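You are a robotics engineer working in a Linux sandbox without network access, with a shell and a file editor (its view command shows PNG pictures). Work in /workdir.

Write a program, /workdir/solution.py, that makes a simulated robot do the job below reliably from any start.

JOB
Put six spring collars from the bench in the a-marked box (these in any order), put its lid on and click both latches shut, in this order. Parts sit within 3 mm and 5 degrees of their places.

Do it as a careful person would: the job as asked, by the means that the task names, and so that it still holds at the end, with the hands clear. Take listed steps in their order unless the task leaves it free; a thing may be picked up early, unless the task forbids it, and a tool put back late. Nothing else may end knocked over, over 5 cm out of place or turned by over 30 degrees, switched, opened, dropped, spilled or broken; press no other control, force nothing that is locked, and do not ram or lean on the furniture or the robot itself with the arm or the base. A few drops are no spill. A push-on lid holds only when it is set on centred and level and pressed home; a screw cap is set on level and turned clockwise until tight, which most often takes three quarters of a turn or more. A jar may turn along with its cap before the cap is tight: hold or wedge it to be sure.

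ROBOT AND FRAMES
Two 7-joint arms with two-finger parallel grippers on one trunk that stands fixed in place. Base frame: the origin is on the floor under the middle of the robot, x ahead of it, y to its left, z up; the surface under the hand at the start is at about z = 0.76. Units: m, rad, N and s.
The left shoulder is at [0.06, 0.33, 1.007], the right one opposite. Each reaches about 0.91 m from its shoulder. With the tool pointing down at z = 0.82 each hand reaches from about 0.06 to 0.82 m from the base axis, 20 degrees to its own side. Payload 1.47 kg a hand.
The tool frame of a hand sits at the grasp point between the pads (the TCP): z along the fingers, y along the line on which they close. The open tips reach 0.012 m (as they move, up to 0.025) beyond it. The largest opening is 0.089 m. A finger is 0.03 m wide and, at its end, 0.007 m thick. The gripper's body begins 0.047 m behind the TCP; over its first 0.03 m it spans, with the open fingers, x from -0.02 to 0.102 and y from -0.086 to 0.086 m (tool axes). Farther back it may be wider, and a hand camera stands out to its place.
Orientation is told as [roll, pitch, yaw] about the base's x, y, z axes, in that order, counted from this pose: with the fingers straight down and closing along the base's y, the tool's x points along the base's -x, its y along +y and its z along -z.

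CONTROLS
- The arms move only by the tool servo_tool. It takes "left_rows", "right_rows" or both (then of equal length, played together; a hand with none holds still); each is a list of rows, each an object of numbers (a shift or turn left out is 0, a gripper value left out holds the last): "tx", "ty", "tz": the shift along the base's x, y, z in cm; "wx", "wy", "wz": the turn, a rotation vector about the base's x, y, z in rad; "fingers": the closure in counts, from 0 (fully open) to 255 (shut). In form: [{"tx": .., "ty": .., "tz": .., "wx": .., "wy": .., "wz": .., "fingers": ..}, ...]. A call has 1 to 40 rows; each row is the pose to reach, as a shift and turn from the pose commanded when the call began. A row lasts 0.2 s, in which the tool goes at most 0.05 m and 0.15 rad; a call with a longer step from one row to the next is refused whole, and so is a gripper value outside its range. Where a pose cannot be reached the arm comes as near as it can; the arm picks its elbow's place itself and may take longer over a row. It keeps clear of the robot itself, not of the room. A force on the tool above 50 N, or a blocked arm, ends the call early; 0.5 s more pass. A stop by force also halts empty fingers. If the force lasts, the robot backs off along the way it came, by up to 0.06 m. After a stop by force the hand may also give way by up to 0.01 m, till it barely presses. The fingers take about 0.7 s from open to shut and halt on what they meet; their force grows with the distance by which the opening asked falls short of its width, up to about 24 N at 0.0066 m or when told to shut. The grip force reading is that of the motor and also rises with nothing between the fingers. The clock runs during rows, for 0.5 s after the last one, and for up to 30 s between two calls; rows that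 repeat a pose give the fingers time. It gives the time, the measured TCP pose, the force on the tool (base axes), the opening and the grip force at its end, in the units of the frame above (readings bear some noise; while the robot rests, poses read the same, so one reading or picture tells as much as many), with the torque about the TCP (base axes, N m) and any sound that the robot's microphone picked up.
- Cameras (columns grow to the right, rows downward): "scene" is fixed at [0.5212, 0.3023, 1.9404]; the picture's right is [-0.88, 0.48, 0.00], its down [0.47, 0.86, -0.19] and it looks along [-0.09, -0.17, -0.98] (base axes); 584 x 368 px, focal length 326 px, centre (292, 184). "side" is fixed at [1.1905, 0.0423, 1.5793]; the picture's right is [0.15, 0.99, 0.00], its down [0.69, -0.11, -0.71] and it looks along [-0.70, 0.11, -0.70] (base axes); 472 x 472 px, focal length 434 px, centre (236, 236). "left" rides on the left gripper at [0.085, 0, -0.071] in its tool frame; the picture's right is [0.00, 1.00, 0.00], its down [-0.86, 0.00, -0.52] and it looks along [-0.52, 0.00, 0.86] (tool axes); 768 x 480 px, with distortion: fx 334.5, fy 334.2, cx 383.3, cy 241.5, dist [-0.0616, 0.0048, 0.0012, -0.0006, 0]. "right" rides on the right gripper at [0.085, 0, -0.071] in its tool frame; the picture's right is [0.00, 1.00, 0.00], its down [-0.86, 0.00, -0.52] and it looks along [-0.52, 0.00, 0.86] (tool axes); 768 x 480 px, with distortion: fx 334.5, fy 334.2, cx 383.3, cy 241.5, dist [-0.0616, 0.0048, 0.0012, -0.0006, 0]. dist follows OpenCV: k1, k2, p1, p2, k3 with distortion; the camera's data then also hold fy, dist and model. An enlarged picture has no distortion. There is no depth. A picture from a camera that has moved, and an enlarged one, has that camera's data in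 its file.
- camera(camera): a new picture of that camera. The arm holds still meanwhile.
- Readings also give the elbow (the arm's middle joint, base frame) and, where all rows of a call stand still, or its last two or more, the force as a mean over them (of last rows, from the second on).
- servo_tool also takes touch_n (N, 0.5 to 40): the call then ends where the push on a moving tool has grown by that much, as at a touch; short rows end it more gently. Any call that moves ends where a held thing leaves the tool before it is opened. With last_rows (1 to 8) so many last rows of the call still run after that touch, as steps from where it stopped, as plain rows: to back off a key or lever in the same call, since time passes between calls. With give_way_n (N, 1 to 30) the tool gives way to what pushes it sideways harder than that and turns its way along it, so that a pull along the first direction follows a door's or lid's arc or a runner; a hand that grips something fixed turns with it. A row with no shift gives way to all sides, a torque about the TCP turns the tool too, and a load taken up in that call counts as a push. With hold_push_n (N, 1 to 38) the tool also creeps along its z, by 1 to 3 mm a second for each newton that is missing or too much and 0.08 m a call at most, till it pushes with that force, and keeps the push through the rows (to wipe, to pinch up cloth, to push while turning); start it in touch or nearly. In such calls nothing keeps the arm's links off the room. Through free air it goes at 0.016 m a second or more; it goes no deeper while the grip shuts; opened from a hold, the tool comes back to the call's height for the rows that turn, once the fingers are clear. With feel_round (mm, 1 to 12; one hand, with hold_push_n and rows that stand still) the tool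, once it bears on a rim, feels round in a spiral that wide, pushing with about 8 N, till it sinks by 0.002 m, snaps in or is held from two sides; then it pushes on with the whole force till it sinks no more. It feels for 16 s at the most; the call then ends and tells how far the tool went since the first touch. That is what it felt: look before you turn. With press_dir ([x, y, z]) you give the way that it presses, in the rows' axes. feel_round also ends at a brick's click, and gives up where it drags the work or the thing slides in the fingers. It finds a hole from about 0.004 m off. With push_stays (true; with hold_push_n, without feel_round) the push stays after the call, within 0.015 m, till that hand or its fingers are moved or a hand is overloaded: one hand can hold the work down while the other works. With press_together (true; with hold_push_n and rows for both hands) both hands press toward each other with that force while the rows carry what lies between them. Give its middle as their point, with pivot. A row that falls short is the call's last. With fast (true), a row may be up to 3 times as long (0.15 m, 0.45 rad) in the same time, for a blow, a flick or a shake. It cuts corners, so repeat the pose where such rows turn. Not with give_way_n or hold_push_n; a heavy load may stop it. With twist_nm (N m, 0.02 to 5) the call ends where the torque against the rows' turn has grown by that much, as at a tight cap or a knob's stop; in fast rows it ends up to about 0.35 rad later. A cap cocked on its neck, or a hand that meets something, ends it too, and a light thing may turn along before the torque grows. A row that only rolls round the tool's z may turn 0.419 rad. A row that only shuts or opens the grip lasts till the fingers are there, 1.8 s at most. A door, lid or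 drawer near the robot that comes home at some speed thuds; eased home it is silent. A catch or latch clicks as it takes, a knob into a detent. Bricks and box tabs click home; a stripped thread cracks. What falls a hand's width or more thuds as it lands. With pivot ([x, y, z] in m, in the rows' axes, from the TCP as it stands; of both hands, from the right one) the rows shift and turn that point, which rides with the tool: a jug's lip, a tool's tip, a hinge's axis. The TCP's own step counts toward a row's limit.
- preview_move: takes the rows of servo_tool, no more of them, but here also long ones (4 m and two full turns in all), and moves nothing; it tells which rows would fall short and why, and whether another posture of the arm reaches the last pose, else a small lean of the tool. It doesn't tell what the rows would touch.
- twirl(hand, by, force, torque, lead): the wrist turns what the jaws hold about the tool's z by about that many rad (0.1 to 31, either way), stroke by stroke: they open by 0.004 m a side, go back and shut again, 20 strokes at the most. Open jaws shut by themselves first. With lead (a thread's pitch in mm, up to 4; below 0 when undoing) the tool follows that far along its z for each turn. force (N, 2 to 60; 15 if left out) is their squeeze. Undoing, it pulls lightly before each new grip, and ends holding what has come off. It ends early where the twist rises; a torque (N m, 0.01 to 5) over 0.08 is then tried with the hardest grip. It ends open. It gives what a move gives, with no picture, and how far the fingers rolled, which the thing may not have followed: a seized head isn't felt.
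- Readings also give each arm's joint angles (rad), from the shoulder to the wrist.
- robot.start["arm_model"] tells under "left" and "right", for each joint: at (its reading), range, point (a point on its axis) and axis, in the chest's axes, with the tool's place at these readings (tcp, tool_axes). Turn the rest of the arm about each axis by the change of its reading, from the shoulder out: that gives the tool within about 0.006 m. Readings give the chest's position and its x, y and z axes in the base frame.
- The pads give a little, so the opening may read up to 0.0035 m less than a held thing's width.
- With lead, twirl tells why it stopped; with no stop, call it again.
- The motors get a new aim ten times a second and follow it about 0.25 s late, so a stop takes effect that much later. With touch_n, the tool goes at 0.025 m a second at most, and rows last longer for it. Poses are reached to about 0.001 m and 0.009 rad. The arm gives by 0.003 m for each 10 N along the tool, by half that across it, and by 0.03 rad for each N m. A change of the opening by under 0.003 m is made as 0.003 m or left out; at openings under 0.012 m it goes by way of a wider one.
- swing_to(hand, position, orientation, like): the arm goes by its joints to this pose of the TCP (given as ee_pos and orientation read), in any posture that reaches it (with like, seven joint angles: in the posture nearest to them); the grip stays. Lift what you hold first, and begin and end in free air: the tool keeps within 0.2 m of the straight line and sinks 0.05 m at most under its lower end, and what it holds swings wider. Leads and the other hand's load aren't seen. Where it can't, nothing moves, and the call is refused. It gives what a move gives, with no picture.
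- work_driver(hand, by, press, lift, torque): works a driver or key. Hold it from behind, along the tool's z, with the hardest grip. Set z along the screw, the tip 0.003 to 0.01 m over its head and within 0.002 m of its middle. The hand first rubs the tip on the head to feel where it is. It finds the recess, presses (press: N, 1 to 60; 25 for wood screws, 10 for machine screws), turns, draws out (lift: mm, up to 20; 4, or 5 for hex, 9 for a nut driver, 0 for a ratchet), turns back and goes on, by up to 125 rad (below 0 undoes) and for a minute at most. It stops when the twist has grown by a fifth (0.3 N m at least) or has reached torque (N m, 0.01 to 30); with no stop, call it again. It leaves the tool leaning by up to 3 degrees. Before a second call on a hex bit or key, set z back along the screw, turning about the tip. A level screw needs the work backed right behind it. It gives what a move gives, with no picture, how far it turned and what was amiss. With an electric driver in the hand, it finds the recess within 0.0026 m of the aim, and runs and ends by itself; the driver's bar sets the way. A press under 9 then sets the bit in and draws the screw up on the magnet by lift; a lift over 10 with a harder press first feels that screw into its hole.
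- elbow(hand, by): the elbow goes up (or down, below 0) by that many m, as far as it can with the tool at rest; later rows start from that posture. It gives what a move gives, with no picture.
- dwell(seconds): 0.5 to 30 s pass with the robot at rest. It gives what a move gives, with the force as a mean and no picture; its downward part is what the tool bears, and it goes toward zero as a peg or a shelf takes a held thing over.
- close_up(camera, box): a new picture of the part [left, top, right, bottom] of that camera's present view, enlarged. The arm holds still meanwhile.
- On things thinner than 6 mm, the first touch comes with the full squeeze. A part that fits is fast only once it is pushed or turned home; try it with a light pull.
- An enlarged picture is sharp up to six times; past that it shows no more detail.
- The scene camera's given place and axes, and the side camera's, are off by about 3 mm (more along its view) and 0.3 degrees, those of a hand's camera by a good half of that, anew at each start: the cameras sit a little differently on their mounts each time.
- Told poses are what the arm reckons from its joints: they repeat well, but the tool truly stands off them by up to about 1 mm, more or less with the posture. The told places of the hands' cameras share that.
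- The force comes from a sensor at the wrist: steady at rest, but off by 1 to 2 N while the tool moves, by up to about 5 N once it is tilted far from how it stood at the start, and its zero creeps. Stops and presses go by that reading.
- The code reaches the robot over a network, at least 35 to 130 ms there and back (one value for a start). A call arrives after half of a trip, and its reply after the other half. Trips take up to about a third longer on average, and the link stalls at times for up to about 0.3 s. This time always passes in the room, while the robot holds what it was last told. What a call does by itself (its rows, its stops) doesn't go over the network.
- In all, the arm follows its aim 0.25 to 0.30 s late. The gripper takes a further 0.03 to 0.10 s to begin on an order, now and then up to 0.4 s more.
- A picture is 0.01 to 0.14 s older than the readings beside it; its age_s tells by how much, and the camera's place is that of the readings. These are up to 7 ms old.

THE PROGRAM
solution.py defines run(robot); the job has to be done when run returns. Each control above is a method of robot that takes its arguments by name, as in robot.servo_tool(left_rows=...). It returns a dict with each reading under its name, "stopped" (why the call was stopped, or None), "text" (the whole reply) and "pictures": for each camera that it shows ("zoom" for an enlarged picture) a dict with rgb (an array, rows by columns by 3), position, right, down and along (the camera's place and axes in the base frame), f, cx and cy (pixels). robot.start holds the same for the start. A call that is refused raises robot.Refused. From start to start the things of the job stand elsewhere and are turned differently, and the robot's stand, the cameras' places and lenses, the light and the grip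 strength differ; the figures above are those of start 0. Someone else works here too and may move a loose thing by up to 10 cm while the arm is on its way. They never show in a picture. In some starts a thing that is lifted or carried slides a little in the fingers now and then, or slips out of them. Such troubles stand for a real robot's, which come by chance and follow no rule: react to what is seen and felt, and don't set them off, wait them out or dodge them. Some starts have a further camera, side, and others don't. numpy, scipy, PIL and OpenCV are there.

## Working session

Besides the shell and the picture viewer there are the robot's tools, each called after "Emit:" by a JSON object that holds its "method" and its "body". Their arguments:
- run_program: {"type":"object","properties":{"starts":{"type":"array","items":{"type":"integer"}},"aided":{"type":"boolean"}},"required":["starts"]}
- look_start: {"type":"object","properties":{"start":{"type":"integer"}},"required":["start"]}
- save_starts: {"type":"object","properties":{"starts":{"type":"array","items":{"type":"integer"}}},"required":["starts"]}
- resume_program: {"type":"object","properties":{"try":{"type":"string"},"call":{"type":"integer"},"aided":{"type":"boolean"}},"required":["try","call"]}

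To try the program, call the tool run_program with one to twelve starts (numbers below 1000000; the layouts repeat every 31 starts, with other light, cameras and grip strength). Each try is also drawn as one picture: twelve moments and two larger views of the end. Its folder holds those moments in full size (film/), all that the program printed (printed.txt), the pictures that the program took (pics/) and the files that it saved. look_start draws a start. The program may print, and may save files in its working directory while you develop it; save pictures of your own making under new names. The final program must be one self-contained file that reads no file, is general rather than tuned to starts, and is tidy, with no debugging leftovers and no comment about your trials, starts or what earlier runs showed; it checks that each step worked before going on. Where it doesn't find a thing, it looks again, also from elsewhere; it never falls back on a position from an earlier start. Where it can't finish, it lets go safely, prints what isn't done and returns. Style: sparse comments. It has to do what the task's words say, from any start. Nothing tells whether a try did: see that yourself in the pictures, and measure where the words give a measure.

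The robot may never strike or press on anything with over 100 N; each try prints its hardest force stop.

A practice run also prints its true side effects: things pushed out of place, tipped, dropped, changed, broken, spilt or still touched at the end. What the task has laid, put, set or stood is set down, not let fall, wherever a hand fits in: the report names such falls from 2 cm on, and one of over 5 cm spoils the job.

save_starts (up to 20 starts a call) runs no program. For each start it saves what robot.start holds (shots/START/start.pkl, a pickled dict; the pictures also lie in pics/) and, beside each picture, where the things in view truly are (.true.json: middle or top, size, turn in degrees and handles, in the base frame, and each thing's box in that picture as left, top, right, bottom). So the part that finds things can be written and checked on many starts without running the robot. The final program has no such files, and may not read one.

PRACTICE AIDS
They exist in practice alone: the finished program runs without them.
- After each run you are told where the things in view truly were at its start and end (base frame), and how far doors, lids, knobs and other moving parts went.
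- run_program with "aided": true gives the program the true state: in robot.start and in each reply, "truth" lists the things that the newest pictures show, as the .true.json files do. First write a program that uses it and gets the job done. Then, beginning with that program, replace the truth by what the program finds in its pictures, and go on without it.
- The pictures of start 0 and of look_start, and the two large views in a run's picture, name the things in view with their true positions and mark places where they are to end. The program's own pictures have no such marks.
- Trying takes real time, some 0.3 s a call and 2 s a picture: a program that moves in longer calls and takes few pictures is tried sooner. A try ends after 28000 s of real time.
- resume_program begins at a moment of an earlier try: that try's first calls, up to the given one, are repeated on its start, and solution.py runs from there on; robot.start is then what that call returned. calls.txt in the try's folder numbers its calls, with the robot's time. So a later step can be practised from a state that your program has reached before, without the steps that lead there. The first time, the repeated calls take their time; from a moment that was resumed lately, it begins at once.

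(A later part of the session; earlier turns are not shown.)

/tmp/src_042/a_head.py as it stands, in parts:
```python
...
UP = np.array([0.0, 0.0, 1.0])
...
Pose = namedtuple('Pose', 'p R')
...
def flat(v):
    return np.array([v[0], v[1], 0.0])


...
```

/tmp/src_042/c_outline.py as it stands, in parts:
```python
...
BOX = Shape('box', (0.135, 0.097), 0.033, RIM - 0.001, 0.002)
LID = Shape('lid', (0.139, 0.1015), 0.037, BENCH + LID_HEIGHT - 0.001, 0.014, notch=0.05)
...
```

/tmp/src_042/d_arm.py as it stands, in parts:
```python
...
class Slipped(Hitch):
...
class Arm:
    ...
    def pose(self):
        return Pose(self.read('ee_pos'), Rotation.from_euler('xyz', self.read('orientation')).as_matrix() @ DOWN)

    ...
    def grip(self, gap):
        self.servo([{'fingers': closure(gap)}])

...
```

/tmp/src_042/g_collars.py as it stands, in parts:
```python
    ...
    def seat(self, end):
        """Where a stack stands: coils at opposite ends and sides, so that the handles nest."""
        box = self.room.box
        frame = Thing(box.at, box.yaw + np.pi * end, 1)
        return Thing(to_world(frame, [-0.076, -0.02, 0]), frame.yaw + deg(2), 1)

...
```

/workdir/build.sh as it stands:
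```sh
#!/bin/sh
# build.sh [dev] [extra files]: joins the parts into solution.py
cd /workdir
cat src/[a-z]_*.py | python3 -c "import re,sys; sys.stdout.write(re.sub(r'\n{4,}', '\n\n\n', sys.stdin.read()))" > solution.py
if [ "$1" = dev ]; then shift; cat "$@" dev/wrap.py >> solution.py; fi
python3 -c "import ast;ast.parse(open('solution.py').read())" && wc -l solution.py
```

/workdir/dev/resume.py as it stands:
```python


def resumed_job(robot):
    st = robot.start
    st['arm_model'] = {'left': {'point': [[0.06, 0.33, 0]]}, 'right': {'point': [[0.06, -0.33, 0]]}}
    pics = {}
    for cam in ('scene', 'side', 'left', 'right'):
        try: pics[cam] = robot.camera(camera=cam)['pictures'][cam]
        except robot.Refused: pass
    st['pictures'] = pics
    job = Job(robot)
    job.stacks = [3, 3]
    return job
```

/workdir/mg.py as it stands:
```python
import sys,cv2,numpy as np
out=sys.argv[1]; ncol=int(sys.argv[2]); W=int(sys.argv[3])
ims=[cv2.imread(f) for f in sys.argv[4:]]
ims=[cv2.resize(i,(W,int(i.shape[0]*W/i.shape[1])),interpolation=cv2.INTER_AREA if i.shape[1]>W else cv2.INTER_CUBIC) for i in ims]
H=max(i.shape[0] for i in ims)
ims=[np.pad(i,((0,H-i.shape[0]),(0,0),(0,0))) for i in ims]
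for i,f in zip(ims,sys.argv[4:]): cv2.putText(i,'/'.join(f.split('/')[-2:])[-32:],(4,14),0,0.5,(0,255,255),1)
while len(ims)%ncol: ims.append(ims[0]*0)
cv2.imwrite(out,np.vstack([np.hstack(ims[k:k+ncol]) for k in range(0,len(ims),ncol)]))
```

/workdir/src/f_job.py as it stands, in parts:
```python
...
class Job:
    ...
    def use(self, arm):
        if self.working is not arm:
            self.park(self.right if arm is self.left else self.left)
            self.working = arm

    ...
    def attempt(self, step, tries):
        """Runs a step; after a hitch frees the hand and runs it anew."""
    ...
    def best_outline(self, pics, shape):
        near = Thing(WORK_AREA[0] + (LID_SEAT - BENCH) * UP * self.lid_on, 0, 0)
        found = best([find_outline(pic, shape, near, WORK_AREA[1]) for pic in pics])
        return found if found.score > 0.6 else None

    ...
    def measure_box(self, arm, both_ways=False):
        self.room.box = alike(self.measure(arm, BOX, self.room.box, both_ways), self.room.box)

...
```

View /workdir/runs/043_start128/film.png

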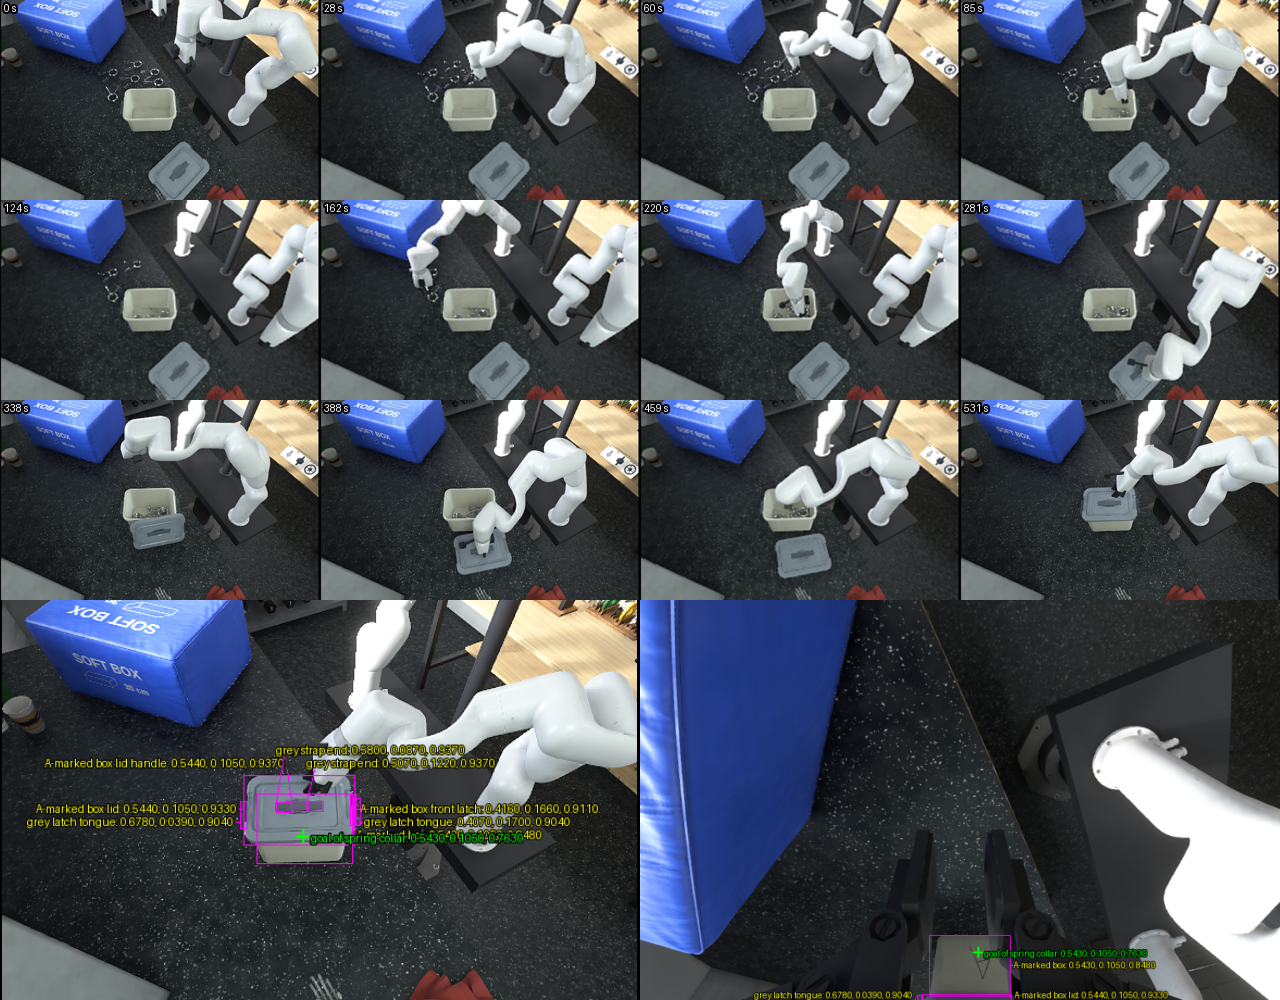

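```bash
cd /workdir && cut -c1-230 runs/043_start128/log.txt | grep -v "('C'" | head -150
```

```text
1 338.2 resumed_job scene
2 338.2 resumed_job side
3 338.2 resumed_job left
4 338.2 resumed_job right
5 340.2  l 4 [0.5551, -0.0143, 1.0495] F [-0.8, 1.4, 0.1] gap 0.0 q 0.4 0.3 -0.0 1.6 0.6 1.2 -1.5 ez 1.27   
7 342.1 look_down<look_at<measure<measure_box l 5 [0.558, 0.1381, 1.041] F [-0.6, 0.8, -0.3] gap 0.0 q 0.2 0.3 -0.1 1.5 0.5 1.5 -2.0 ez 1.27   
8 342.1 picture<look_down<look_at<measure<measure_box left
9 342.1 fixed_pictures<search_outline<measure<measure<put_lid_on scene
10 342.1 fixed_pictures<search_outline<measure<measure<put_lid_on side
12 345.1 look_down<fallen_lid_fits<search_fallen_lid<search_outline<measure<measure<put_lid_on l 6 [0.5626, 0.2395, 1.1658] F [-0.8, 1.1, -0.2] gap 0.0 q 0.0 0.4 -0.1 0.9 0.5 2.0 -2.0 ez 1.25   
13 345.1 picture<look_down<fallen_lid_fits<search_fallen_lid<search_outline<measure<measure<put_lid_on left
15 349.3 look_down<look_at<fallen_lid_fits<search_fallen_lid<search_outline<measure<measure<put_lid_on l 8 [0.5553, 0.4525, 1.0139] F [-0.2, 2.3, -0.1] gap 0.0 q -0.5 0.7 -0.2 1.2 1.0 2.1 -2.4 ez 1.19   
16 349.3 picture<look_down<look_at<fallen_lid_fits<search_fallen_lid<search_outline<measure<measure<put_lid_on left
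18 354.5 look_down<look_at<fallen_lid_fits<search_fallen_lid<search_outline<measure<measure<put_lid_on l 14 [0.7118, 0.3539, 1.0435] F [-1.0, 1.3, -0.4] gap 0.0 q -0.1 0.8 -0.4 0.9 1.0 1.7 -0.6 ez 1.18   
19 354.5 picture<look_down<look_at<fallen_lid_fits<search_fallen_lid<search_outline<measure<measure<put_lid_on left
21 358.6 look_down<look_at<measure<measure<put_lid_on l 15 [0.6044, 0.43, 0.993] F [0.1, 2.4, -0.1] gap 0.0 q -0.5 1.0 -0.1 0.8 1.1 2.2 -2.1 ez 1.11   
22 358.6 picture<look_down<look_at<measure<measure<put_lid_on left
24 363.9 look_down<look_at<measure<measure<put_lid_on l 22 [0.5994, 0.3893, 1.0364] F [-0.6, 1.4, -0.4] gap 0.0 q 0.2 0.5 -0.7 1.2 0.7 1.8 0.3 ez 1.24   
25 365.7 look_down<look_at<measure<measure<put_lid_on l 6 [0.5982, 0.379, 1.0454] F [-0.9, 0.3, 0.1] gap 0.0 q 0.4 0.5 -0.9 1.3 0.5 1.7 1.0 ez 1.25   
26 365.7 picture<look_down<look_at<measure<measure<put_lid_on left
 ## lid ##   ## [0.5628 0.2458 0.859 ] ##   ## 164.0 ##   ## [-69.4  19.9   0. ] ##   ## 0.88
28 370.8 go<pick_lid<put_lid_on l 21 [0.5787, 0.3009, 0.8771] F [-0.2, 2.5, -0.4] gap 0.0307 q -0.1 0.9 -0.4 1.4 1.1 2.0 -0.9 ez 1.16   
29 371.9 pick_lid<put_lid_on l 2 [0.5715, 0.2755, 0.8692] F [-0.3, 2.3, -0.2] gap 0.0307 q -0.1 0.8 -0.4 1.5 1.1 1.9 -1.0 ez 1.17   
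30 374.2 touch<pick_lid<put_lid_on l 14 [0.5692, 0.2675, 0.8667] F [-0.1, 2.6, 0.0] gap 0.0307 q -0.0 0.8 -0.4 1.5 1.1 1.9 -1.0 ez 1.17 TOUCH  
31 375.2 grip<pick_lid<put_lid_on l 1 [0.5692, 0.2677, 0.8665] F [-0.3, 3.2, 0.2] gap 0.0307 q -0.0 0.8 -0.4 1.5 1.1 1.9 -1.0 ez 1.17   
32 376.9 press<pick_lid<put_lid_on l 5 [0.5687, 0.2665, 0.8665] F [0.7, 4.0, 1.6] gap 0.0307 q -0.0 0.8 -0.4 1.5 1.1 1.9 -1.0 ez 1.17   
33 377.9 grip<pick_lid<put_lid_on l 1 [0.5688, 0.2662, 0.8676] F [0.5, 4.5, 3.5] gap 0.0269 q -0.0 0.8 -0.4 1.5 1.1 1.9 -1.0 ez 1.17   
34 379.4 grip<pick_lid<put_lid_on l 1 [0.5686, 0.266, 0.8675] F [-0.2, 2.4, -0.3] gap 0.0317 q -0.0 0.8 -0.4 1.5 1.1 1.9 -1.0 ez 1.17   
35 381.0 press<pick_lid<put_lid_on l 5 [0.5681, 0.2646, 0.8671] F [0.0, 4.7, 0.7] gap 0.0314 q -0.0 0.8 -0.4 1.5 1.1 1.9 -1.0 ez 1.17   
      truth ('LID', 0.561, 0.24, 0.859, -18.0, 73)
36 382.1 grip<pick_lid<put_lid_on l 1 [0.5682, 0.2641, 0.8674] F [0.2, 4.2, 2.1] gap 0.0269 q -0.0 0.8 -0.4 1.5 1.1 1.9 -1.0 ez 1.17   
37 385.2 lay_lid_flat<put_lid_on l 12 [0.5835, 0.3187, 0.7999] F [-0.5, 0.2, 0.0] gap 0.0269 q 0.7 0.5 -0.7 2.0 0.5 0.8 -0.6 ez 1.24   
      truth ('LID', 0.583, 0.319, 0.769, -16.0, 0)
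 ## the lid has to lie flat first; trying again
38 386.6 rise<let_go l 4 [0.5836, 0.3189, 0.8453] F [-0.8, 0.1, -0.5] gap 0.0269 q 0.8 0.5 -0.8 2.0 0.4 0.9 -0.6 ez 1.25   
      truth ('LID', 0.583, 0.319, 0.809, -16.0, 1)
40 387.7 go<let_go l 2 [0.5837, 0.3187, 0.8451] F [-0.7, 0.0, -0.6] gap 0.0269 q 0.8 0.5 -0.8 2.0 0.4 0.9 -0.6 ez 1.25   
41 387.7 fixed_pictures<let_go scene
42 387.7 fixed_pictures<let_go side
44 389.9 go<let_go l 2 [0.5859, 0.3285, 0.8445] F [-0.7, -0.3, -0.8] gap 0.0269 q 0.7 0.5 -0.8 2.0 0.4 0.9 -0.6 ez 1.25   
      truth ('LID', 0.585, 0.329, 0.808, -17.0, 1)
45 393.4 set_down<let_go l 14 [0.5865, 0.3285, 0.7967] F [-0.7, 0.3, 0.4] gap 0.0269 q 0.7 0.6 -0.7 2.0 0.5 0.8 -0.6 ez 1.24 TOUCH  
      truth ('LID', 0.586, 0.329, 0.768, -17.0, 0)
46 394.5 grip<let_go l 1 [0.5865, 0.3285, 0.7967] F [-0.9, 0.0, 0.6] gap 0.0378 q 0.7 0.6 -0.7 2.0 0.5 0.8 -0.6 ez 1.24   
47 396.1 rise<let_go l 4 [0.5858, 0.3289, 0.8459] F [0.2, -0.1, 0.3] gap 0.0378 q 0.7 0.5 -0.8 2.0 0.4 0.9 -0.6 ez 1.25   
48 396.1 fixed_pictures<search_outline<measure<measure<put_lid_on scene
49 396.1 fixed_pictures<search_outline<measure<measure<put_lid_on side
51 400.5 look_down<look_at<measure<measure<put_lid_on l 14 [0.5876, 0.3666, 0.8795] F [-1.0, 1.2, 0.4] gap 0.0378 q 0.1 0.4 -0.5 1.8 0.8 1.2 -2.3 ez 1.25   
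52 400.5 picture<look_down<look_at<measure<measure<put_lid_on left
54 406.2 look_down<look_at<measure<measure<put_lid_on l 24 [0.5876, 0.3078, 0.9609] F [0.1, -0.8, 1.4] gap 0.0378 q 1.0 0.4 -0.9 1.8 -0.1 1.2 1.1 ez 1.27   
55 408.1 look_down<look_at<measure<measure<put_lid_on l 6 [0.5875, 0.2934, 0.9608] F [0.6, -0.9, 0.8] gap 0.0378 q 1.2 0.5 -1.1 1.8 -0.1 1.2 1.7 ez 1.25   
56 408.1 picture<look_down<look_at<measure<measure<put_lid_on left
 ## lid ##   ## [0.5862 0.3286 0.7713] ##   ## 163.1 ##   ## [0. 0. 0.] ##   ## 1.0
58 410.8 look_down<look_at<measure<measure<measure_box<put_lid_on l 9 [0.5281, 0.0699, 1.0409] F [0.4, -0.7, 1.0] gap 0.0378 q 1.5 0.4 -1.0 1.5 -0.2 1.4 1.7 ez 1.26   
59 410.8 picture<look_down<look_at<measure<measure<measure_box<put_lid_on left
61 415.7 look_down<look_at<measure<measure<measure_box<put_lid_on l 20 [0.5535, 0.1217, 1.0414] F [-0.1, 0.4, 0.6] gap 0.0378 q 0.8 0.3 -0.6 1.5 0.5 1.5 -1.3 ez 1.28   
62 417.5 look_down<look_at<measure<measure<measure_box<put_lid_on l 6 [0.5594, 0.1354, 1.0412] F [-0.6, 1.3, -0.1] gap 0.0378 q 0.6 0.3 -0.5 1.5 0.7 1.6 -2.0 ez 1.27   
63 417.5 picture<look_down<look_at<measure<measure<measure_box<put_lid_on left
 ## box ##   ## [0.5428 0.1049 0.936 ] ##   ## -25.9 ##   ## [0. 0. 0.] ##   ## 1.0
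65 422.6 go<pick_lid<put_lid_on l 21 [0.5861, 0.3284, 0.8314] F [-0.4, -0.1, 0.3] gap 0.0317 q 0.7 0.5 -0.8 2.0 0.4 0.8 -0.6 ez 1.25   
66 423.7 pick_lid<put_lid_on l 2 [0.5862, 0.3291, 0.8041] F [-0.3, 0.2, 0.2] gap 0.0317 q 0.7 0.5 -0.7 2.0 0.5 0.8 -0.6 ez 1.24   
67 425.9 touch<pick_lid<put_lid_on l 14 [0.5864, 0.3286, 0.7952] F [-0.4, -0.1, 0.9] gap 0.0314 q 0.7 0.6 -0.7 2.0 0.5 0.8 -0.6 ez 1.24 TOUCH  
68 426.8 grip<pick_lid<put_lid_on l 1 [0.5864, 0.3286, 0.7953] F [-0.4, 0.1, 0.9] gap 0.0314 q 0.7 0.6 -0.7 2.0 0.5 0.8 -0.6 ez 1.24   
69 428.4 press<pick_lid<put_lid_on l 5 [0.5883, 0.3294, 0.7924] F [-1.9, 0.3, 9.0] gap 0.032 q 0.7 0.6 -0.7 2.0 0.5 0.8 -0.6 ez 1.23   
70 429.4 grip<pick_lid<put_lid_on l 1 [0.588, 0.3282, 0.793] F [-3.3, -0.5, 10.1] gap 0.0269 q 0.7 0.6 -0.7 2.0 0.5 0.8 -0.6 ez 1.23   
71 431.3 grip<pick_lid<put_lid_on l 1 [0.5882, 0.3284, 0.794] F [-0.5, 0.4, 2.5] gap 0.0304 q 0.7 0.6 -0.7 2.0 0.5 0.8 -0.6 ez 1.24   
72 433.0 press<pick_lid<put_lid_on l 5 [0.5889, 0.3285, 0.7926] F [-0.7, 0.0, 8.0] gap 0.0314 q 0.7 0.6 -0.7 2.0 0.5 0.8 -0.6 ez 1.23   
73 434.0 grip<pick_lid<put_lid_on l 1 [0.589, 0.3282, 0.7931] F [-2.9, -0.5, 10.4] gap 0.0269 q 0.7 0.6 -0.7 2.0 0.5 0.8 -0.6 ez 1.23   
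74 435.8 carry_lid<put_lid_on l 16 [0.588, 0.3286, 0.9308] F [-0.5, 0.3, 0.1] gap 0.0 q 0.7 0.3 -0.8 1.9 0.3 1.1 -0.5 ez 1.27 STOP stopped in row 5 (left hand): the held thing left the tool; the commanded pose is now the measured 
      truth ('LID', 0.584, 0.33, 0.768, -17.0, 0)
 ## the lid slipped from the fingers; trying again
75 435.8 fixed_pictures<search_outline<measure<measure<put_lid_on scene
76 435.8 fixed_pictures<search_outline<measure<measure<put_lid_on side
78 440.4 look_down<look_at<measure<measure<put_lid_on l 15 [0.5853, 0.3667, 0.8798] F [-0.9, 1.6, -0.2] gap 0.0 q 0.2 0.4 -0.6 1.8 0.8 1.3 -2.3 ez 1.25   
79 440.4 picture<look_down<look_at<measure<measure<put_lid_on left
81 446.1 look_down<look_at<measure<measure<put_lid_on l 24 [0.5855, 0.3098, 0.9613] F [0.1, -0.2, 0.9] gap 0.0 q 1.0 0.4 -1.0 1.8 -0.0 1.1 1.0 ez 1.27   
82 448.0 look_down<look_at<measure<measure<put_lid_on l 6 [0.5853, 0.2934, 0.9603] F [0.5, -1.1, 0.8] gap 0.0 q 1.2 0.6 -1.2 1.8 -0.0 1.2 1.7 ez 1.24   
83 448.0 picture<look_down<look_at<measure<measure<put_lid_on left
 ## lid ##   ## [0.5842 0.3294 0.7715] ##   ## 162.9 ##   ## [0.1 0.  0. ] ##   ## 1.0
84 449.5 raise_elbow<way<look_down<look_at<measure<measure<measure_box<put_lid_on l 0 [0.585, 0.2938, 0.9603] F [0.2, -1.0, 1.0] gap 0.0 q 0.8 0.4 -0.7 1.7 -0.3 1.2 1.9 ez 1.27   
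86 452.0 look_down<look_at<measure<measure<measure_box<put_lid_on l 9 [0.527, 0.0719, 1.0412] F [0.4, -0.8, 0.7] gap 0.0 q 1.1 0.3 -0.4 1.5 -0.4 1.5 1.9 ez 1.27   
87 452.0 picture<look_down<look_at<measure<measure<measure_box<put_lid_on left
89 456.9 look_down<look_at<measure<measure<measure_box<put_lid_on l 20 [0.5527, 0.1244, 1.0413] F [-0.7, 0.7, -0.1] gap 0.0 q 0.5 0.2 -0.2 1.6 0.4 1.4 -1.2 ez 1.28   
90 458.7 look_down<look_at<measure<measure<measure_box<put_lid_on l 6 [0.5581, 0.1379, 1.0412] F [-0.6, 1.2, -0.1] gap 0.0 q 0.4 0.3 -0.3 1.5 0.6 1.5 -2.0 ez 1.27   
91 458.7 picture<look_down<look_at<measure<measure<measure_box<put_lid_on left
 ## box ##   ## [0.5429 0.105  0.936 ] ##   ## -25.9 ##   ## [0. 0. 0.] ##   ## 1.0
93 463.8 go<pick_lid<put_lid_on l 21 [0.5841, 0.3295, 0.8324] F [-0.6, 0.1, 0.4] gap 0.0307 q 0.5 0.4 -0.5 2.0 0.3 0.8 -0.5 ez 1.26   
94 464.8 pick_lid<put_lid_on l 2 [0.5842, 0.3296, 0.804] F [-0.7, 0.3, 0.2] gap 0.0307 q 0.4 0.4 -0.5 2.0 0.3 0.7 -0.5 ez 1.25   
95 467.1 touch<pick_lid<put_lid_on l 14 [0.5843, 0.3298, 0.7951] F [-0.4, -0.1, 0.4] gap 0.0307 q 0.4 0.5 -0.5 2.0 0.3 0.7 -0.5 ez 1.25 TOUCH  
96 467.9 grip<pick_lid<put_lid_on l 1 [0.5844, 0.33, 0.7954] F [-0.6, 0.0, 0.4] gap 0.0307 q 0.4 0.5 -0.5 2.0 0.3 0.7 -0.5 ez 1.25   
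97 469.6 press<pick_lid<put_lid_on l 5 [0.5861, 0.3293, 0.7924] F [-3.1, 0.5, 9.9] gap 0.0317 q 0.4 0.5 -0.4 2.0 0.3 0.7 -0.5 ez 1.25   
98 470.8 grip<pick_lid<put_lid_on l 1 [0.586, 0.329, 0.7931] F [-3.5, -0.7, 11.6] gap 0.0269 q 0.4 0.5 -0.4 2.0 0.3 0.7 -0.5 ez 1.25   
99 472.3 grip<pick_lid<put_lid_on l 1 [0.5861, 0.3287, 0.7939] F [-1.3, 0.4, 3.2] gap 0.0307 q 0.4 0.5 -0.4 2.0 0.3 0.7 -0.5 ez 1.25   
100 473.9 press<pick_lid<put_lid_on l 5 [0.5872, 0.3288, 0.7923] F [-2.6, 0.2, 9.3] gap 0.0314 q 0.4 0.5 -0.4 2.0 0.3 0.7 -0.5 ez 1.25   
101 474.9 grip<pick_lid<put_lid_on l 1 [0.5868, 0.3286, 0.7929] F [-3.5, 0.3, 10.7] gap 0.0269 q 0.4 0.5 -0.4 2.0 0.3 0.7 -0.5 ez 1.25   
102 476.8 carry_lid<put_lid_on l 16 [0.5858, 0.329, 0.995] F [-0.1, -0.1, 0.4] gap 0.0 q 0.5 0.2 -0.5 1.7 0.1 1.2 -0.4 ez 1.29 STOP stopped in row 8 (left hand): the held thing left the tool; the commanded pose is now the measured
      truth ('LID', 0.586, 0.334, 0.768, -17.0, 0)
 ## the lid slipped from the fingers; trying again
103 476.8 fixed_pictures<search_outline<measure<measure<put_lid_on scene
104 476.8 fixed_pictures<search_outline<measure<measure<put_lid_on side
106 481.7 look_down<look_at<measure<measure<put_lid_on l 16 [0.5863, 0.3726, 0.8805] F [-0.6, 1.7, -0.1] gap 0.0 q 0.1 0.4 -0.4 1.8 0.7 1.2 -2.2 ez 1.26   
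107 481.7 picture<look_down<look_at<measure<measure<put_lid_on left
109 487.0 look_down<look_at<measure<measure<put_lid_on l 22 [0.5873, 0.314, 0.9209] F [-0.1, -0.4, 0.2] gap 0.0 q 0.9 0.4 -0.8 1.9 -0.1 1.1 1.1 ez 1.27   
110 489.2 look_down<look_at<measure<measure<put_lid_on l 7 [0.5868, 0.2994, 0.9201] F [0.9, -1.3, 0.6] gap 0.0 q 1.1 0.5 -1.0 1.8 -0.1 1.1 1.8 ez 1.25   
111 489.2 picture<look_down<look_at<measure<measure<put_lid_on left
 ## lid ##   ## [0.5857 0.3345 0.7715] ##   ## 163.0 ##   ## [0.  0.1 0. ] ##   ## 1.0
113 492.2 look_down<look_at<measure<measure<measure_box<put_lid_on l 10 [0.5272, 0.0718, 1.041] F [0.2, -0.8, 0.4] gap 0.0 q 1.4 0.4 -0.9 1.5 -0.2 1.4 1.8 ez 1.26   
114 492.2 picture<look_down<look_at<measure<measure<measure_box<put_lid_on left
116 497.1 look_down<look_at<measure<measure<measure_box<put_lid_on l 20 [0.5529, 0.125, 1.0419] F [-0.1, 0.9, 0.1] gap 0.0 q 0.8 0.3 -0.6 1.6 0.5 1.5 -1.3 ez 1.28   
117 499.0 look_down<look_at<measure<measure<measure_box<put_lid_on l 6 [0.5584, 0.1382, 1.0413] F [-0.5, 1.4, -0.3] gap 0.0 q 0.5 0.3 -0.5 1.5 0.6 1.6 -2.0 ez 1.27   
118 499.0 picture<look_down<look_at<measure<measure<measure_box<put_lid_on left
 ## box ##   ## [0.543  0.1052 0.936 ] ##   ## -25.9 ##   ## [0. 0. 0.] ##   ## 1.0
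120 504.1 go<pick_lid<put_lid_on l 21 [0.5849, 0.3345, 0.8319] F [-0.4, 0.0, 0.6] gap 0.0307 q 0.7 0.5 -0.7 2.0 0.4 0.9 -0.6 ez 1.25   
121 505.1 pick_lid<put_lid_on l 2 [0.5861, 0.3343, 0.804] F [-0.6, 0.5, 0.8] gap 0.0307 q 0.6 0.5 -0.7 2.0 0.5 0.8 -0.6 ez 1.24   
122 507.2 touch<pick_lid<put_lid_on l 14 [0.5864, 0.3347, 0.7955] F [-0.8, 0.2, 0.6] gap 0.0307 q 0.6 0.5 -0.7 2.0 0.5 0.8 -0.6 ez 1.24 TOUCH  
123 508.0 grip<pick_lid<put_lid_on l 1 [0.5864, 0.3347, 0.7956] F [-0.5, 0.0, 0.7] gap 0.0307 q 0.6 0.5 -0.7 2.0 0.5 0.8 -0.6 ez 1.24   
124 509.7 press<pick_lid<put_lid_on l 5 [0.588, 0.3347, 0.7927] F [-1.7, 0.6, 8.7] gap 0.0314 q 0.6 0.5 -0.7 2.0 0.5 0.8 -0.6 ez 1.24   
125 510.7 grip<pick_lid<put_lid_on l 1 [0.5877, 0.3341, 0.7931] F [-2.2, -1.2, 9.7] gap 0.0269 q 0.6 0.5 -0.7 2.0 0.5 0.8 -0.6 ez 1.24   
126 512.2 grip<pick_lid<put_lid_on l 1 [0.5878, 0.3341, 0.7938] F [-0.9, 0.1, 2.4] gap 0.0307 q 0.6 0.5 -0.7 2.0 0.5 0.8 -0.6 ez 1.24   
127 513.8 press<pick_lid<put_lid_on l 5 [0.5889, 0.3339, 0.7921] F [-3.1, -0.1, 9.0] gap 0.0317 q 0.6 0.5 -0.7 2.0 0.5 0.8 -0.6 ez 1.24   
128 514.9 grip<pick_lid<put_lid_on l 1 [0.5888, 0.3336, 0.7928] F [-5.2, -0.5, 11.3] gap 0.0269 q 0.6 0.5 -0.7 2.0 0.5 0.8 -0.6 ez 1.24   
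129 518.9 carry_lid<put_lid_on l 16 [0.5442, 0.1042, 0.9944] F [-0.5, 0.3, -0.8] gap 0.0269 q 1.0 0.3 -0.7 1.7 0.2 1.2 -0.1 ez 1.28   
      truth ('LID', 0.542, 0.105, 0.961, -26.0, 0)
130 519.7 carry_lid<put_lid_on l 1 [0.5466, 0.1033, 0.9991] F [-0.8, -0.1, -1.0] gap 0.0269 q 1.0 0.3 -0.7 1.7 0.2 1.3 -0.1 ez 1.28   
      truth ('LID', 0.544, 0.104, 0.966, -26.0, 0)
131 523.6 touch<seat_lid<put_lid_on l 16 [0.5456, 0.1039, 0.9588] F [-0.7, 0.2, 0.8] gap 0.0269 q 1.0 0.3 -0.6 1.8 0.2 1.1 -0.1 ez 1.28 TOUCH  
      truth ('LID', 0.543, 0.105, 0.933, -25.0, 0)
132 525.2 press<seat_lid<put_lid_on l 5 [0.5462, 0.1036, 0.9583] F [-2.1, 1.0, 9.2] gap 0.0269 q 1.0 0.3 -0.6 1.8 0.2 1.1 -0.1 ez 1.28   
133 526.7 grip<put_lid_on l 1 [0.5463, 0.1034, 0.9588] F [-0.8, 0.3, 2.0] gap 0.0326 q 1.0 0.3 -0.6 1.8 0.2 1.1 -0.1 ez 1.28   
134 527.9 rise<put_lid_on l 3 [0.5456, 0.104, 0.9906] F [-0.6, -0.1, 0.5] gap 0.0326 q 1.0 0.2 -0.6 1.7 0.2 1.2 -0.1 ez 1.28   
135 528.8 rise<put_lid_on l 1 [0.5464, 0.1032, 0.9971] F [-0.6, -0.1, 0.1] gap 0.0326 q 1.0 0.2 -0.6 1.7 0.1 1.2 -0.1 ez 1.28   
137 530.9 look_down<look_at<measure<measure<put_lid_on l 7 [0.5096, 0.1213, 1.0454] F [-0.2, 0.3, 0.3] gap 0.0326 q 1.0 -0.4 -0.5 2.3 -0.3 0.6 0.2 ez 1.30   
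138 530.9 picture<look_down<look_at<measure<measure<put_lid_on left
 ## lid ##   ## [0.5408 0.104  0.9374] ##   ## -25.7 ##   ## [0.  0.3 0. ] ##   ## 1.0
```

```bash
cd /workdir && cat dev/r_lid.py; cat > dev/r_drop.py <<'EOF'
SHARES = [0.25, 0.35, 0.45, 0.55, 0.65, 0.75, 0.85]
def run(robot):
    job = resumed_job(robot); job.working = job.left if job.left.pose.p[1] < 0.5 else job.right
    job.room.box = job.best_outline(job.first_pics, BOX)
    job.use(job.left); job.measure_box(job.left)
    _m = job.measure
    def measure(arm, shape, guess, both_ways=False):
        t = _m(arm, shape, guess, both_ways)
        if shape is LID: print(shape.name, (t.at + shape.top * UP).round(3), np.degrees(t.yaw).round(0), 'tilt', np.degrees(np.linalg.norm(t.tilt)).round(0), round(t.score, 2))
        return t
    job.measure = measure
    _carry, shares = job.carry_lid, list(SHARES)
    def carry(arm, seat):
        if not shares: return _carry(arm, seat)
        k = shares[0]
        _follow = arm.follow
        def follow(poses, *a, **kw):
            arm.follow = _follow
            far = 0.34 * (1 - k)
            n = next((i for i, p in enumerate(poses) if p.p[2] > 0.99 and np.linalg.norm(flat(p.p - seat.p)) < far), len(poses) - 1)
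            last = poses[n]; d = flat(last.p - seat.p)
            if np.linalg.norm(d) < 1e-3: d = np.array([0, 1., 0])
            _follow(poses[:n] + [Pose(flat(seat.p) + d / np.linalg.norm(d) * far + last.p[2] * UP, last.R)])
        arm.follow = follow
        try: _carry(arm, seat)
        finally: arm.follow = _follow
        shares.pop(0)
        arm.load = None; arm.grip(0.04); arm.grip(0)
        raise Slipped(f'FIXTURE {k}')
    job.carry_lid = carry
    try:
        job.attempt(job.put_lid_on, 22)
        print('lid on')
    except Unfinished:
        print('Not done')
EOF
./build.sh dev dev/resume.py dev/r_drop.py
```

```text
def run(robot):
    job = resumed_job(robot)
    job.room.box = job.best_outline(job.first_pics, BOX)
    if job.room.box is None:
        for arm in (job.left, job.right):
            if arm.pose.p[2] < 1.05:
                arm.move(at_height(arm.pose, 1.05)); job.park(arm)
        job.room.box = job.best_outline(job.fixed_pictures(), BOX)
    job.use(job.left); job.measure_box(job.left)
    job.lid = job.best_outline(job.first_pics, LID)
    try:
        job.attempt(job.put_lid_on, 4)
    except Unfinished:
        print('Not done')
1565 solution.py
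```

Emit:
{"method": "resume_program", "body": {"try": "039_start45", "call": 138, "aided": true}}

```text
start 45: the program ran to its end; ended at 482 s after 457 calls; force stops 0; side effects: none; picture: runs/044_start45/film.png
truly, at the start (base frame, m): spring collar middle [0.618, -0.085, 0.771], turned 5.0 degrees; A-marked box top [0.576, 0.231, 0.763], turned -99.0 degrees; spring collar middle [0.751, -0.025, 0.771], turned -97.0 degrees; spring collar middle [0.718, -0.238, 0.771], turned -14.0 degrees; spring collar middle [0.496, -0.23, 0.771], turned 7.0 degrees; spring collar middle [0.45, -0.005, 0.771], turned 2.0 degrees; spring collar middle [0.441, -0.099, 0.771], turned -4.0 degrees; A-marked box middle [0.576, 0.231, 0.848], turned -99.0 degrees; A-marked box lid middle [0.625, 0.555, 0.768], turned 6.0 degrees; A-marked box rear latch middle [0.554, 0.092, 0.911], turned to 165.0 degrees (shut 0.0, open 165.0); grey latch tongue middle [0.552, 0.082, 0.904], turned to 0.0 degrees (shut 0.0, open 20.0); collar grip middle [0.421, -0.111, 0.775], turned to -0.0 degrees (shut 0.0, open 40.0); A-marked box front latch middle [0.599, 0.37, 0.911], turned to 165.0 degrees (shut 0.0, open 165.0); collar grip middle [0.431, -0.02, 0.775], turned to -0.0 degrees (shut 0.0, open 40.0); grey latch tongue middle [0.6, 0.379, 0.904], turned to 0.0 degrees (shut 0.0, open 20.0); collar grip middle [0.478, -0.246, 0.775], turned to -0.0 degrees (shut 0.0, open 40.0)
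truly, at the end (base frame, m): spring collar middle [0.583, 0.179, 0.774], turned 86.0 degrees; A-marked box top [0.575, 0.23, 0.763], turned -99.0 degrees; spring collar middle [0.571, 0.276, 0.774], turned -95.0 degrees; spring collar middle [0.582, 0.181, 0.795], turned 83.0 degrees; spring collar middle [0.572, 0.271, 0.795], turned -97.0 degrees; spring collar middle [0.584, 0.179, 0.816], turned 85.0 degrees; spring collar middle [0.572, 0.274, 0.816], turned -97.0 degrees; A-marked box middle [0.575, 0.23, 0.848], turned -99.0 degrees; A-marked box lid middle [0.616, 0.479, 0.849], turned 81.0 degrees; A-marked box rear latch middle [0.554, 0.091, 0.911], turned to 165.0 degrees (shut 0.0, open 165.0); grey latch tongue middle [0.552, 0.082, 0.904], turned to 0.0 degrees (shut 0.0, open 20.0); collar grip middle [0.596, 0.158, 0.819], turned to -0.0 degrees (shut 0.0, open 40.0); collar grip middle [0.56, 0.295, 0.819], turned to -0.0 degrees (shut 0.0, open 40.0); collar grip middle [0.593, 0.16, 0.799], turned to -0.0 degrees (shut 0.0, open 40.0); collar grip middle [0.561, 0.292, 0.799], turned to -0.0 degrees (shut 0.0, open 40.0); A-marked box front latch middle [0.597, 0.369, 0.911], turned to 165.0 degrees (shut 0.0, open 165.0)
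truly, parts that move: A-marked box rear latch turns from 0 (shut) to 165 (open) degrees: 165 at the start, 165 to 165 on the way, 165 at the end; grey latch tongue turns from 0 (shut) to 20 (open) degrees: 0 at the start, 0 to 0 on the way, 0 at the end; collar grip turns from 0 (shut) to 40 (open) degrees: -0 at the start, -0 to -0 on the way, -0 at the end; A-marked box front latch turns from 0 (shut) to 165 (open) degrees: 165 at the start, 165 to 165 on the way, 165 at the end; collar grip turns from 0 (shut) to 40 (open) degrees: -0 at the start, -0 to -0 on the way, -0 at the end; grey latch tongue turns from 0 (shut) to 20 (open) degrees: 0 at the start, 0 to 0 on the way, 0 at the end; collar grip turns from 0 (shut) to 40 (open) degrees: -0 at the start, -0 to -0 on the way, -0 at the end; grey latch tongue turns from 0 (shut) to 20 (open) degrees: 0 at the start, 0 to 0 on the way, 0 at the end
lid [0.626 0.554 0.771] 6.0 tilt 0.0 1.0
FIXTURE 0.25; trying again
the lid was not found; trying again
the lid was not found; trying again
the lid was not found; trying again
the lid was not found; trying again
the lid was not found; trying again
the lid was not found; trying again
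the lid was not found; trying again
the lid was not found; trying again
the lid was not found; trying again
the lid was not found; trying again
the lid was not found; trying again
the lid was not found; trying again
the lid was not found; trying again
the lid was not found; trying again
the lid was not found; trying again
the lid was not found; trying again
the lid was not found; trying again
the lid was not found; trying again
the lid was not found; trying again
the lid was not found; trying again
the lid was not found; trying again
Not done
```

```bash
cd /workdir && cut -c1-200 runs/044_start45/log.txt | grep -v "('C'" | sed -n 25,75p; cd runs/044_start45; python ../../mg.py /tmp/m.png 3 520 $(ls v0*.png | sed -n 10,18p); ls v0*.png | sed -n 10,18p
```

```text
30 287.8 grip<pick_lid<put_lid_on l 1 [0.6284, 0.5549, 0.7931] F [-1.3, -0.8, 8.2] gap 0.0269 q 0.0 0.7 -0.5 1.6 0.4 0.9 -0.5 ez 1.19   
31 289.2 grip<pick_lid<put_lid_on l 1 [0.6287, 0.5545, 0.7942] F [0.3, 0.1, 2.4] gap 0.0304 q 0.0 0.7 -0.5 1.6 0.4 0.9 -0.5 ez 1.19   
32 290.8 press<pick_lid<put_lid_on l 5 [0.6294, 0.5555, 0.7922] F [-1.3, -0.5, 8.5] gap 0.0313 q 0.0 0.7 -0.5 1.6 0.4 0.9 -0.5 ez 1.19   
33 292.0 grip<pick_lid<put_lid_on l 1 [0.6295, 0.5547, 0.7927] F [-2.8, -1.4, 9.6] gap 0.0269 q 0.0 0.7 -0.5 1.6 0.4 0.9 -0.5 ez 1.19   
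34 296.5 carry_lid<carry<put_lid_on l 19 [0.6173, 0.4846, 0.9937] F [-0.1, -0.5, -0.8] gap 0.0269 q 0.3 0.5 -0.8 1.5 0.3 1.3 0.9 ez 1.25   
      truth ('LID', 0.617, 0.481, 0.96, 80.0, 0)
35 297.3 carry_lid<carry<put_lid_on l 1 [0.6177, 0.4859, 0.9998] F [-0.2, 0.0, -0.7] gap 0.0269 q 0.3 0.5 -0.8 1.5 0.3 1.4 0.9 ez 1.25   
      truth ('LID', 0.617, 0.482, 0.966, 81.0, 0)
36 298.3 grip<carry<put_lid_on l 1 [0.6181, 0.4854, 1.0002] F [0.0, 0.0, 0.2] gap 0.04 q 0.3 0.5 -0.8 1.5 0.3 1.3 0.9 ez 1.25   
      truth ('LID', 0.616, 0.479, 0.849, 81.0, 37)
37 299.5 grip<carry<put_lid_on l 1 [0.618, 0.4854, 1.0002] F [-0.1, -0.1, 0.4] gap 0.0 q 0.3 0.5 -0.8 1.5 0.3 1.3 0.9 ez 1.25   
 ## FIXTURE 0.25; trying again
38 299.5 fixed_pictures<search_outline<measure<measure<put_lid_on scene
39 299.5 fixed_pictures<search_outline<measure<measure<put_lid_on side
41 303.4 look_down<look_at<measure<measure<put_lid_on l 12 [0.4485, 0.186, 0.9958] F [0.4, -0.2, -1.4] gap 0.0 q 1.0 -0.1 -0.4 2.1 -0.5 1.4 2.1 ez 1.30   
42 303.4 picture<look_down<look_at<measure<measure<put_lid_on left
43 303.4 fixed_pictures<search_outline<measure<measure<put_lid_on scene
44 303.4 fixed_pictures<search_outline<measure<measure<put_lid_on side
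46 305.6 look_down<look_at<measure<measure<put_lid_on l 2 [0.4501, 0.187, 0.9952] F [0.1, -0.5, -1.2] gap 0.0 q 1.0 -0.1 -0.4 2.1 -0.5 1.4 2.1 ez 1.30   
47 305.6 picture<look_down<look_at<measure<measure<put_lid_on left
48 305.6 fixed_pictures<search_outline<measure<measure<put_lid_on scene
49 305.6 fixed_pictures<search_outline<measure<measure<put_lid_on side
51 307.8 look_down<look_at<measure<measure<put_lid_on l 2 [0.4488, 0.186, 0.995] F [0.1, -0.2, -1.3] gap 0.0 q 1.0 -0.1 -0.4 2.1 -0.5 1.4 2.1 ez 1.30   
52 307.8 picture<look_down<look_at<measure<measure<put_lid_on left
53 307.8 fixed_pictures<search_outline<measure<measure<put_lid_on scene
54 307.8 fixed_pictures<search_outline<measure<measure<put_lid_on side
56 310.0 look_down<look_at<measure<measure<put_lid_on l 2 [0.4488, 0.1859, 0.996] F [0.3, -0.5, -1.4] gap 0.0 q 1.0 -0.1 -0.4 2.1 -0.5 1.4 2.1 ez 1.30   
57 310.0 picture<look_down<look_at<measure<measure<put_lid_on left
 ## the lid was not found; trying again
58 310.0 fixed_pictures<search_outline<measure<measure<put_lid_on scene
59 310.0 fixed_pictures<search_outline<measure<measure<put_lid_on side
61 312.5 look_down<look_at<measure<measure<put_lid_on l 2 [0.4499, 0.1869, 0.9952] F [0.3, -0.3, -1.1] gap 0.0 q 1.0 -0.1 -0.4 2.1 -0.5 1.4 2.1 ez 1.30   
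62 312.5 picture<look_down<look_at<measure<measure<put_lid_on left
63 312.5 fixed_pictures<search_outline<measure<measure<put_lid_on scene
64 312.5 fixed_pictures<search_outline<measure<measure<put_lid_on side
66 314.7 look_down<look_at<measure<measure<put_lid_on l 2 [0.4485, 0.1868, 0.995] F [0.2, -0.3, -1.1] gap 0.0 q 1.0 -0.1 -0.4 2.1 -0.5 1.4 2.1 ez 1.30   
67 314.7 picture<look_down<look_at<measure<measure<put_lid_on left
68 314.7 fixed_pictures<search_outline<measure<measure<put_lid_on scene
69 314.7 fixed_pictures<search_outline<measure<measure<put_lid_on side
71 317.0 look_down<look_at<measure<measure<put_lid_on l 2 [0.4499, 0.1861, 0.9962] F [0.3, -0.4, -1.6] gap 0.0 q 1.0 -0.1 -0.4 2.1 -0.5 1.4 2.1 ez 1.30   
72 317.0 picture<look_down<look_at<measure<measure<put_lid_on left
73 317.0 fixed_pictures<search_outline<measure<measure<put_lid_on scene
74 317.0 fixed_pictures<search_outline<measure<measure<put_lid_on side
76 319.1 look_down<look_at<measure<measure<put_lid_on l 2 [0.4486, 0.1869, 0.995] F [0.3, -0.2, -1.3] gap 0.0 q 1.0 -0.1 -0.4 2.1 -0.5 1.4 2.1 ez 1.30   
77 319.1 picture<look_down<look_at<measure<measure<put_lid_on left
 ## the lid was not found; trying again
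78 319.1 fixed_pictures<search_outline<measure<measure<put_lid_on scene
79 319.1 fixed_pictures<search_outline<measure<measure<put_lid_on side
81 321.2 look_down<look_at<measure<measure<put_lid_on l 2 [0.4492, 0.1862, 0.9955] F [0.1, -0.2, -1.2] gap 0.0 q 1.0 -0.1 -0.4 2.1 -0.5 1.4 2.1 ez 1.30   
82 321.2 picture<look_down<look_at<measure<measure<put_lid_on left
83 321.2 fixed_pictures<search_outline<measure<measure<put_lid_on scene
v019.png
v023.png
v038.png
v039.png
v042.png
v043.png
v044.png
v047.png
v048.png
```

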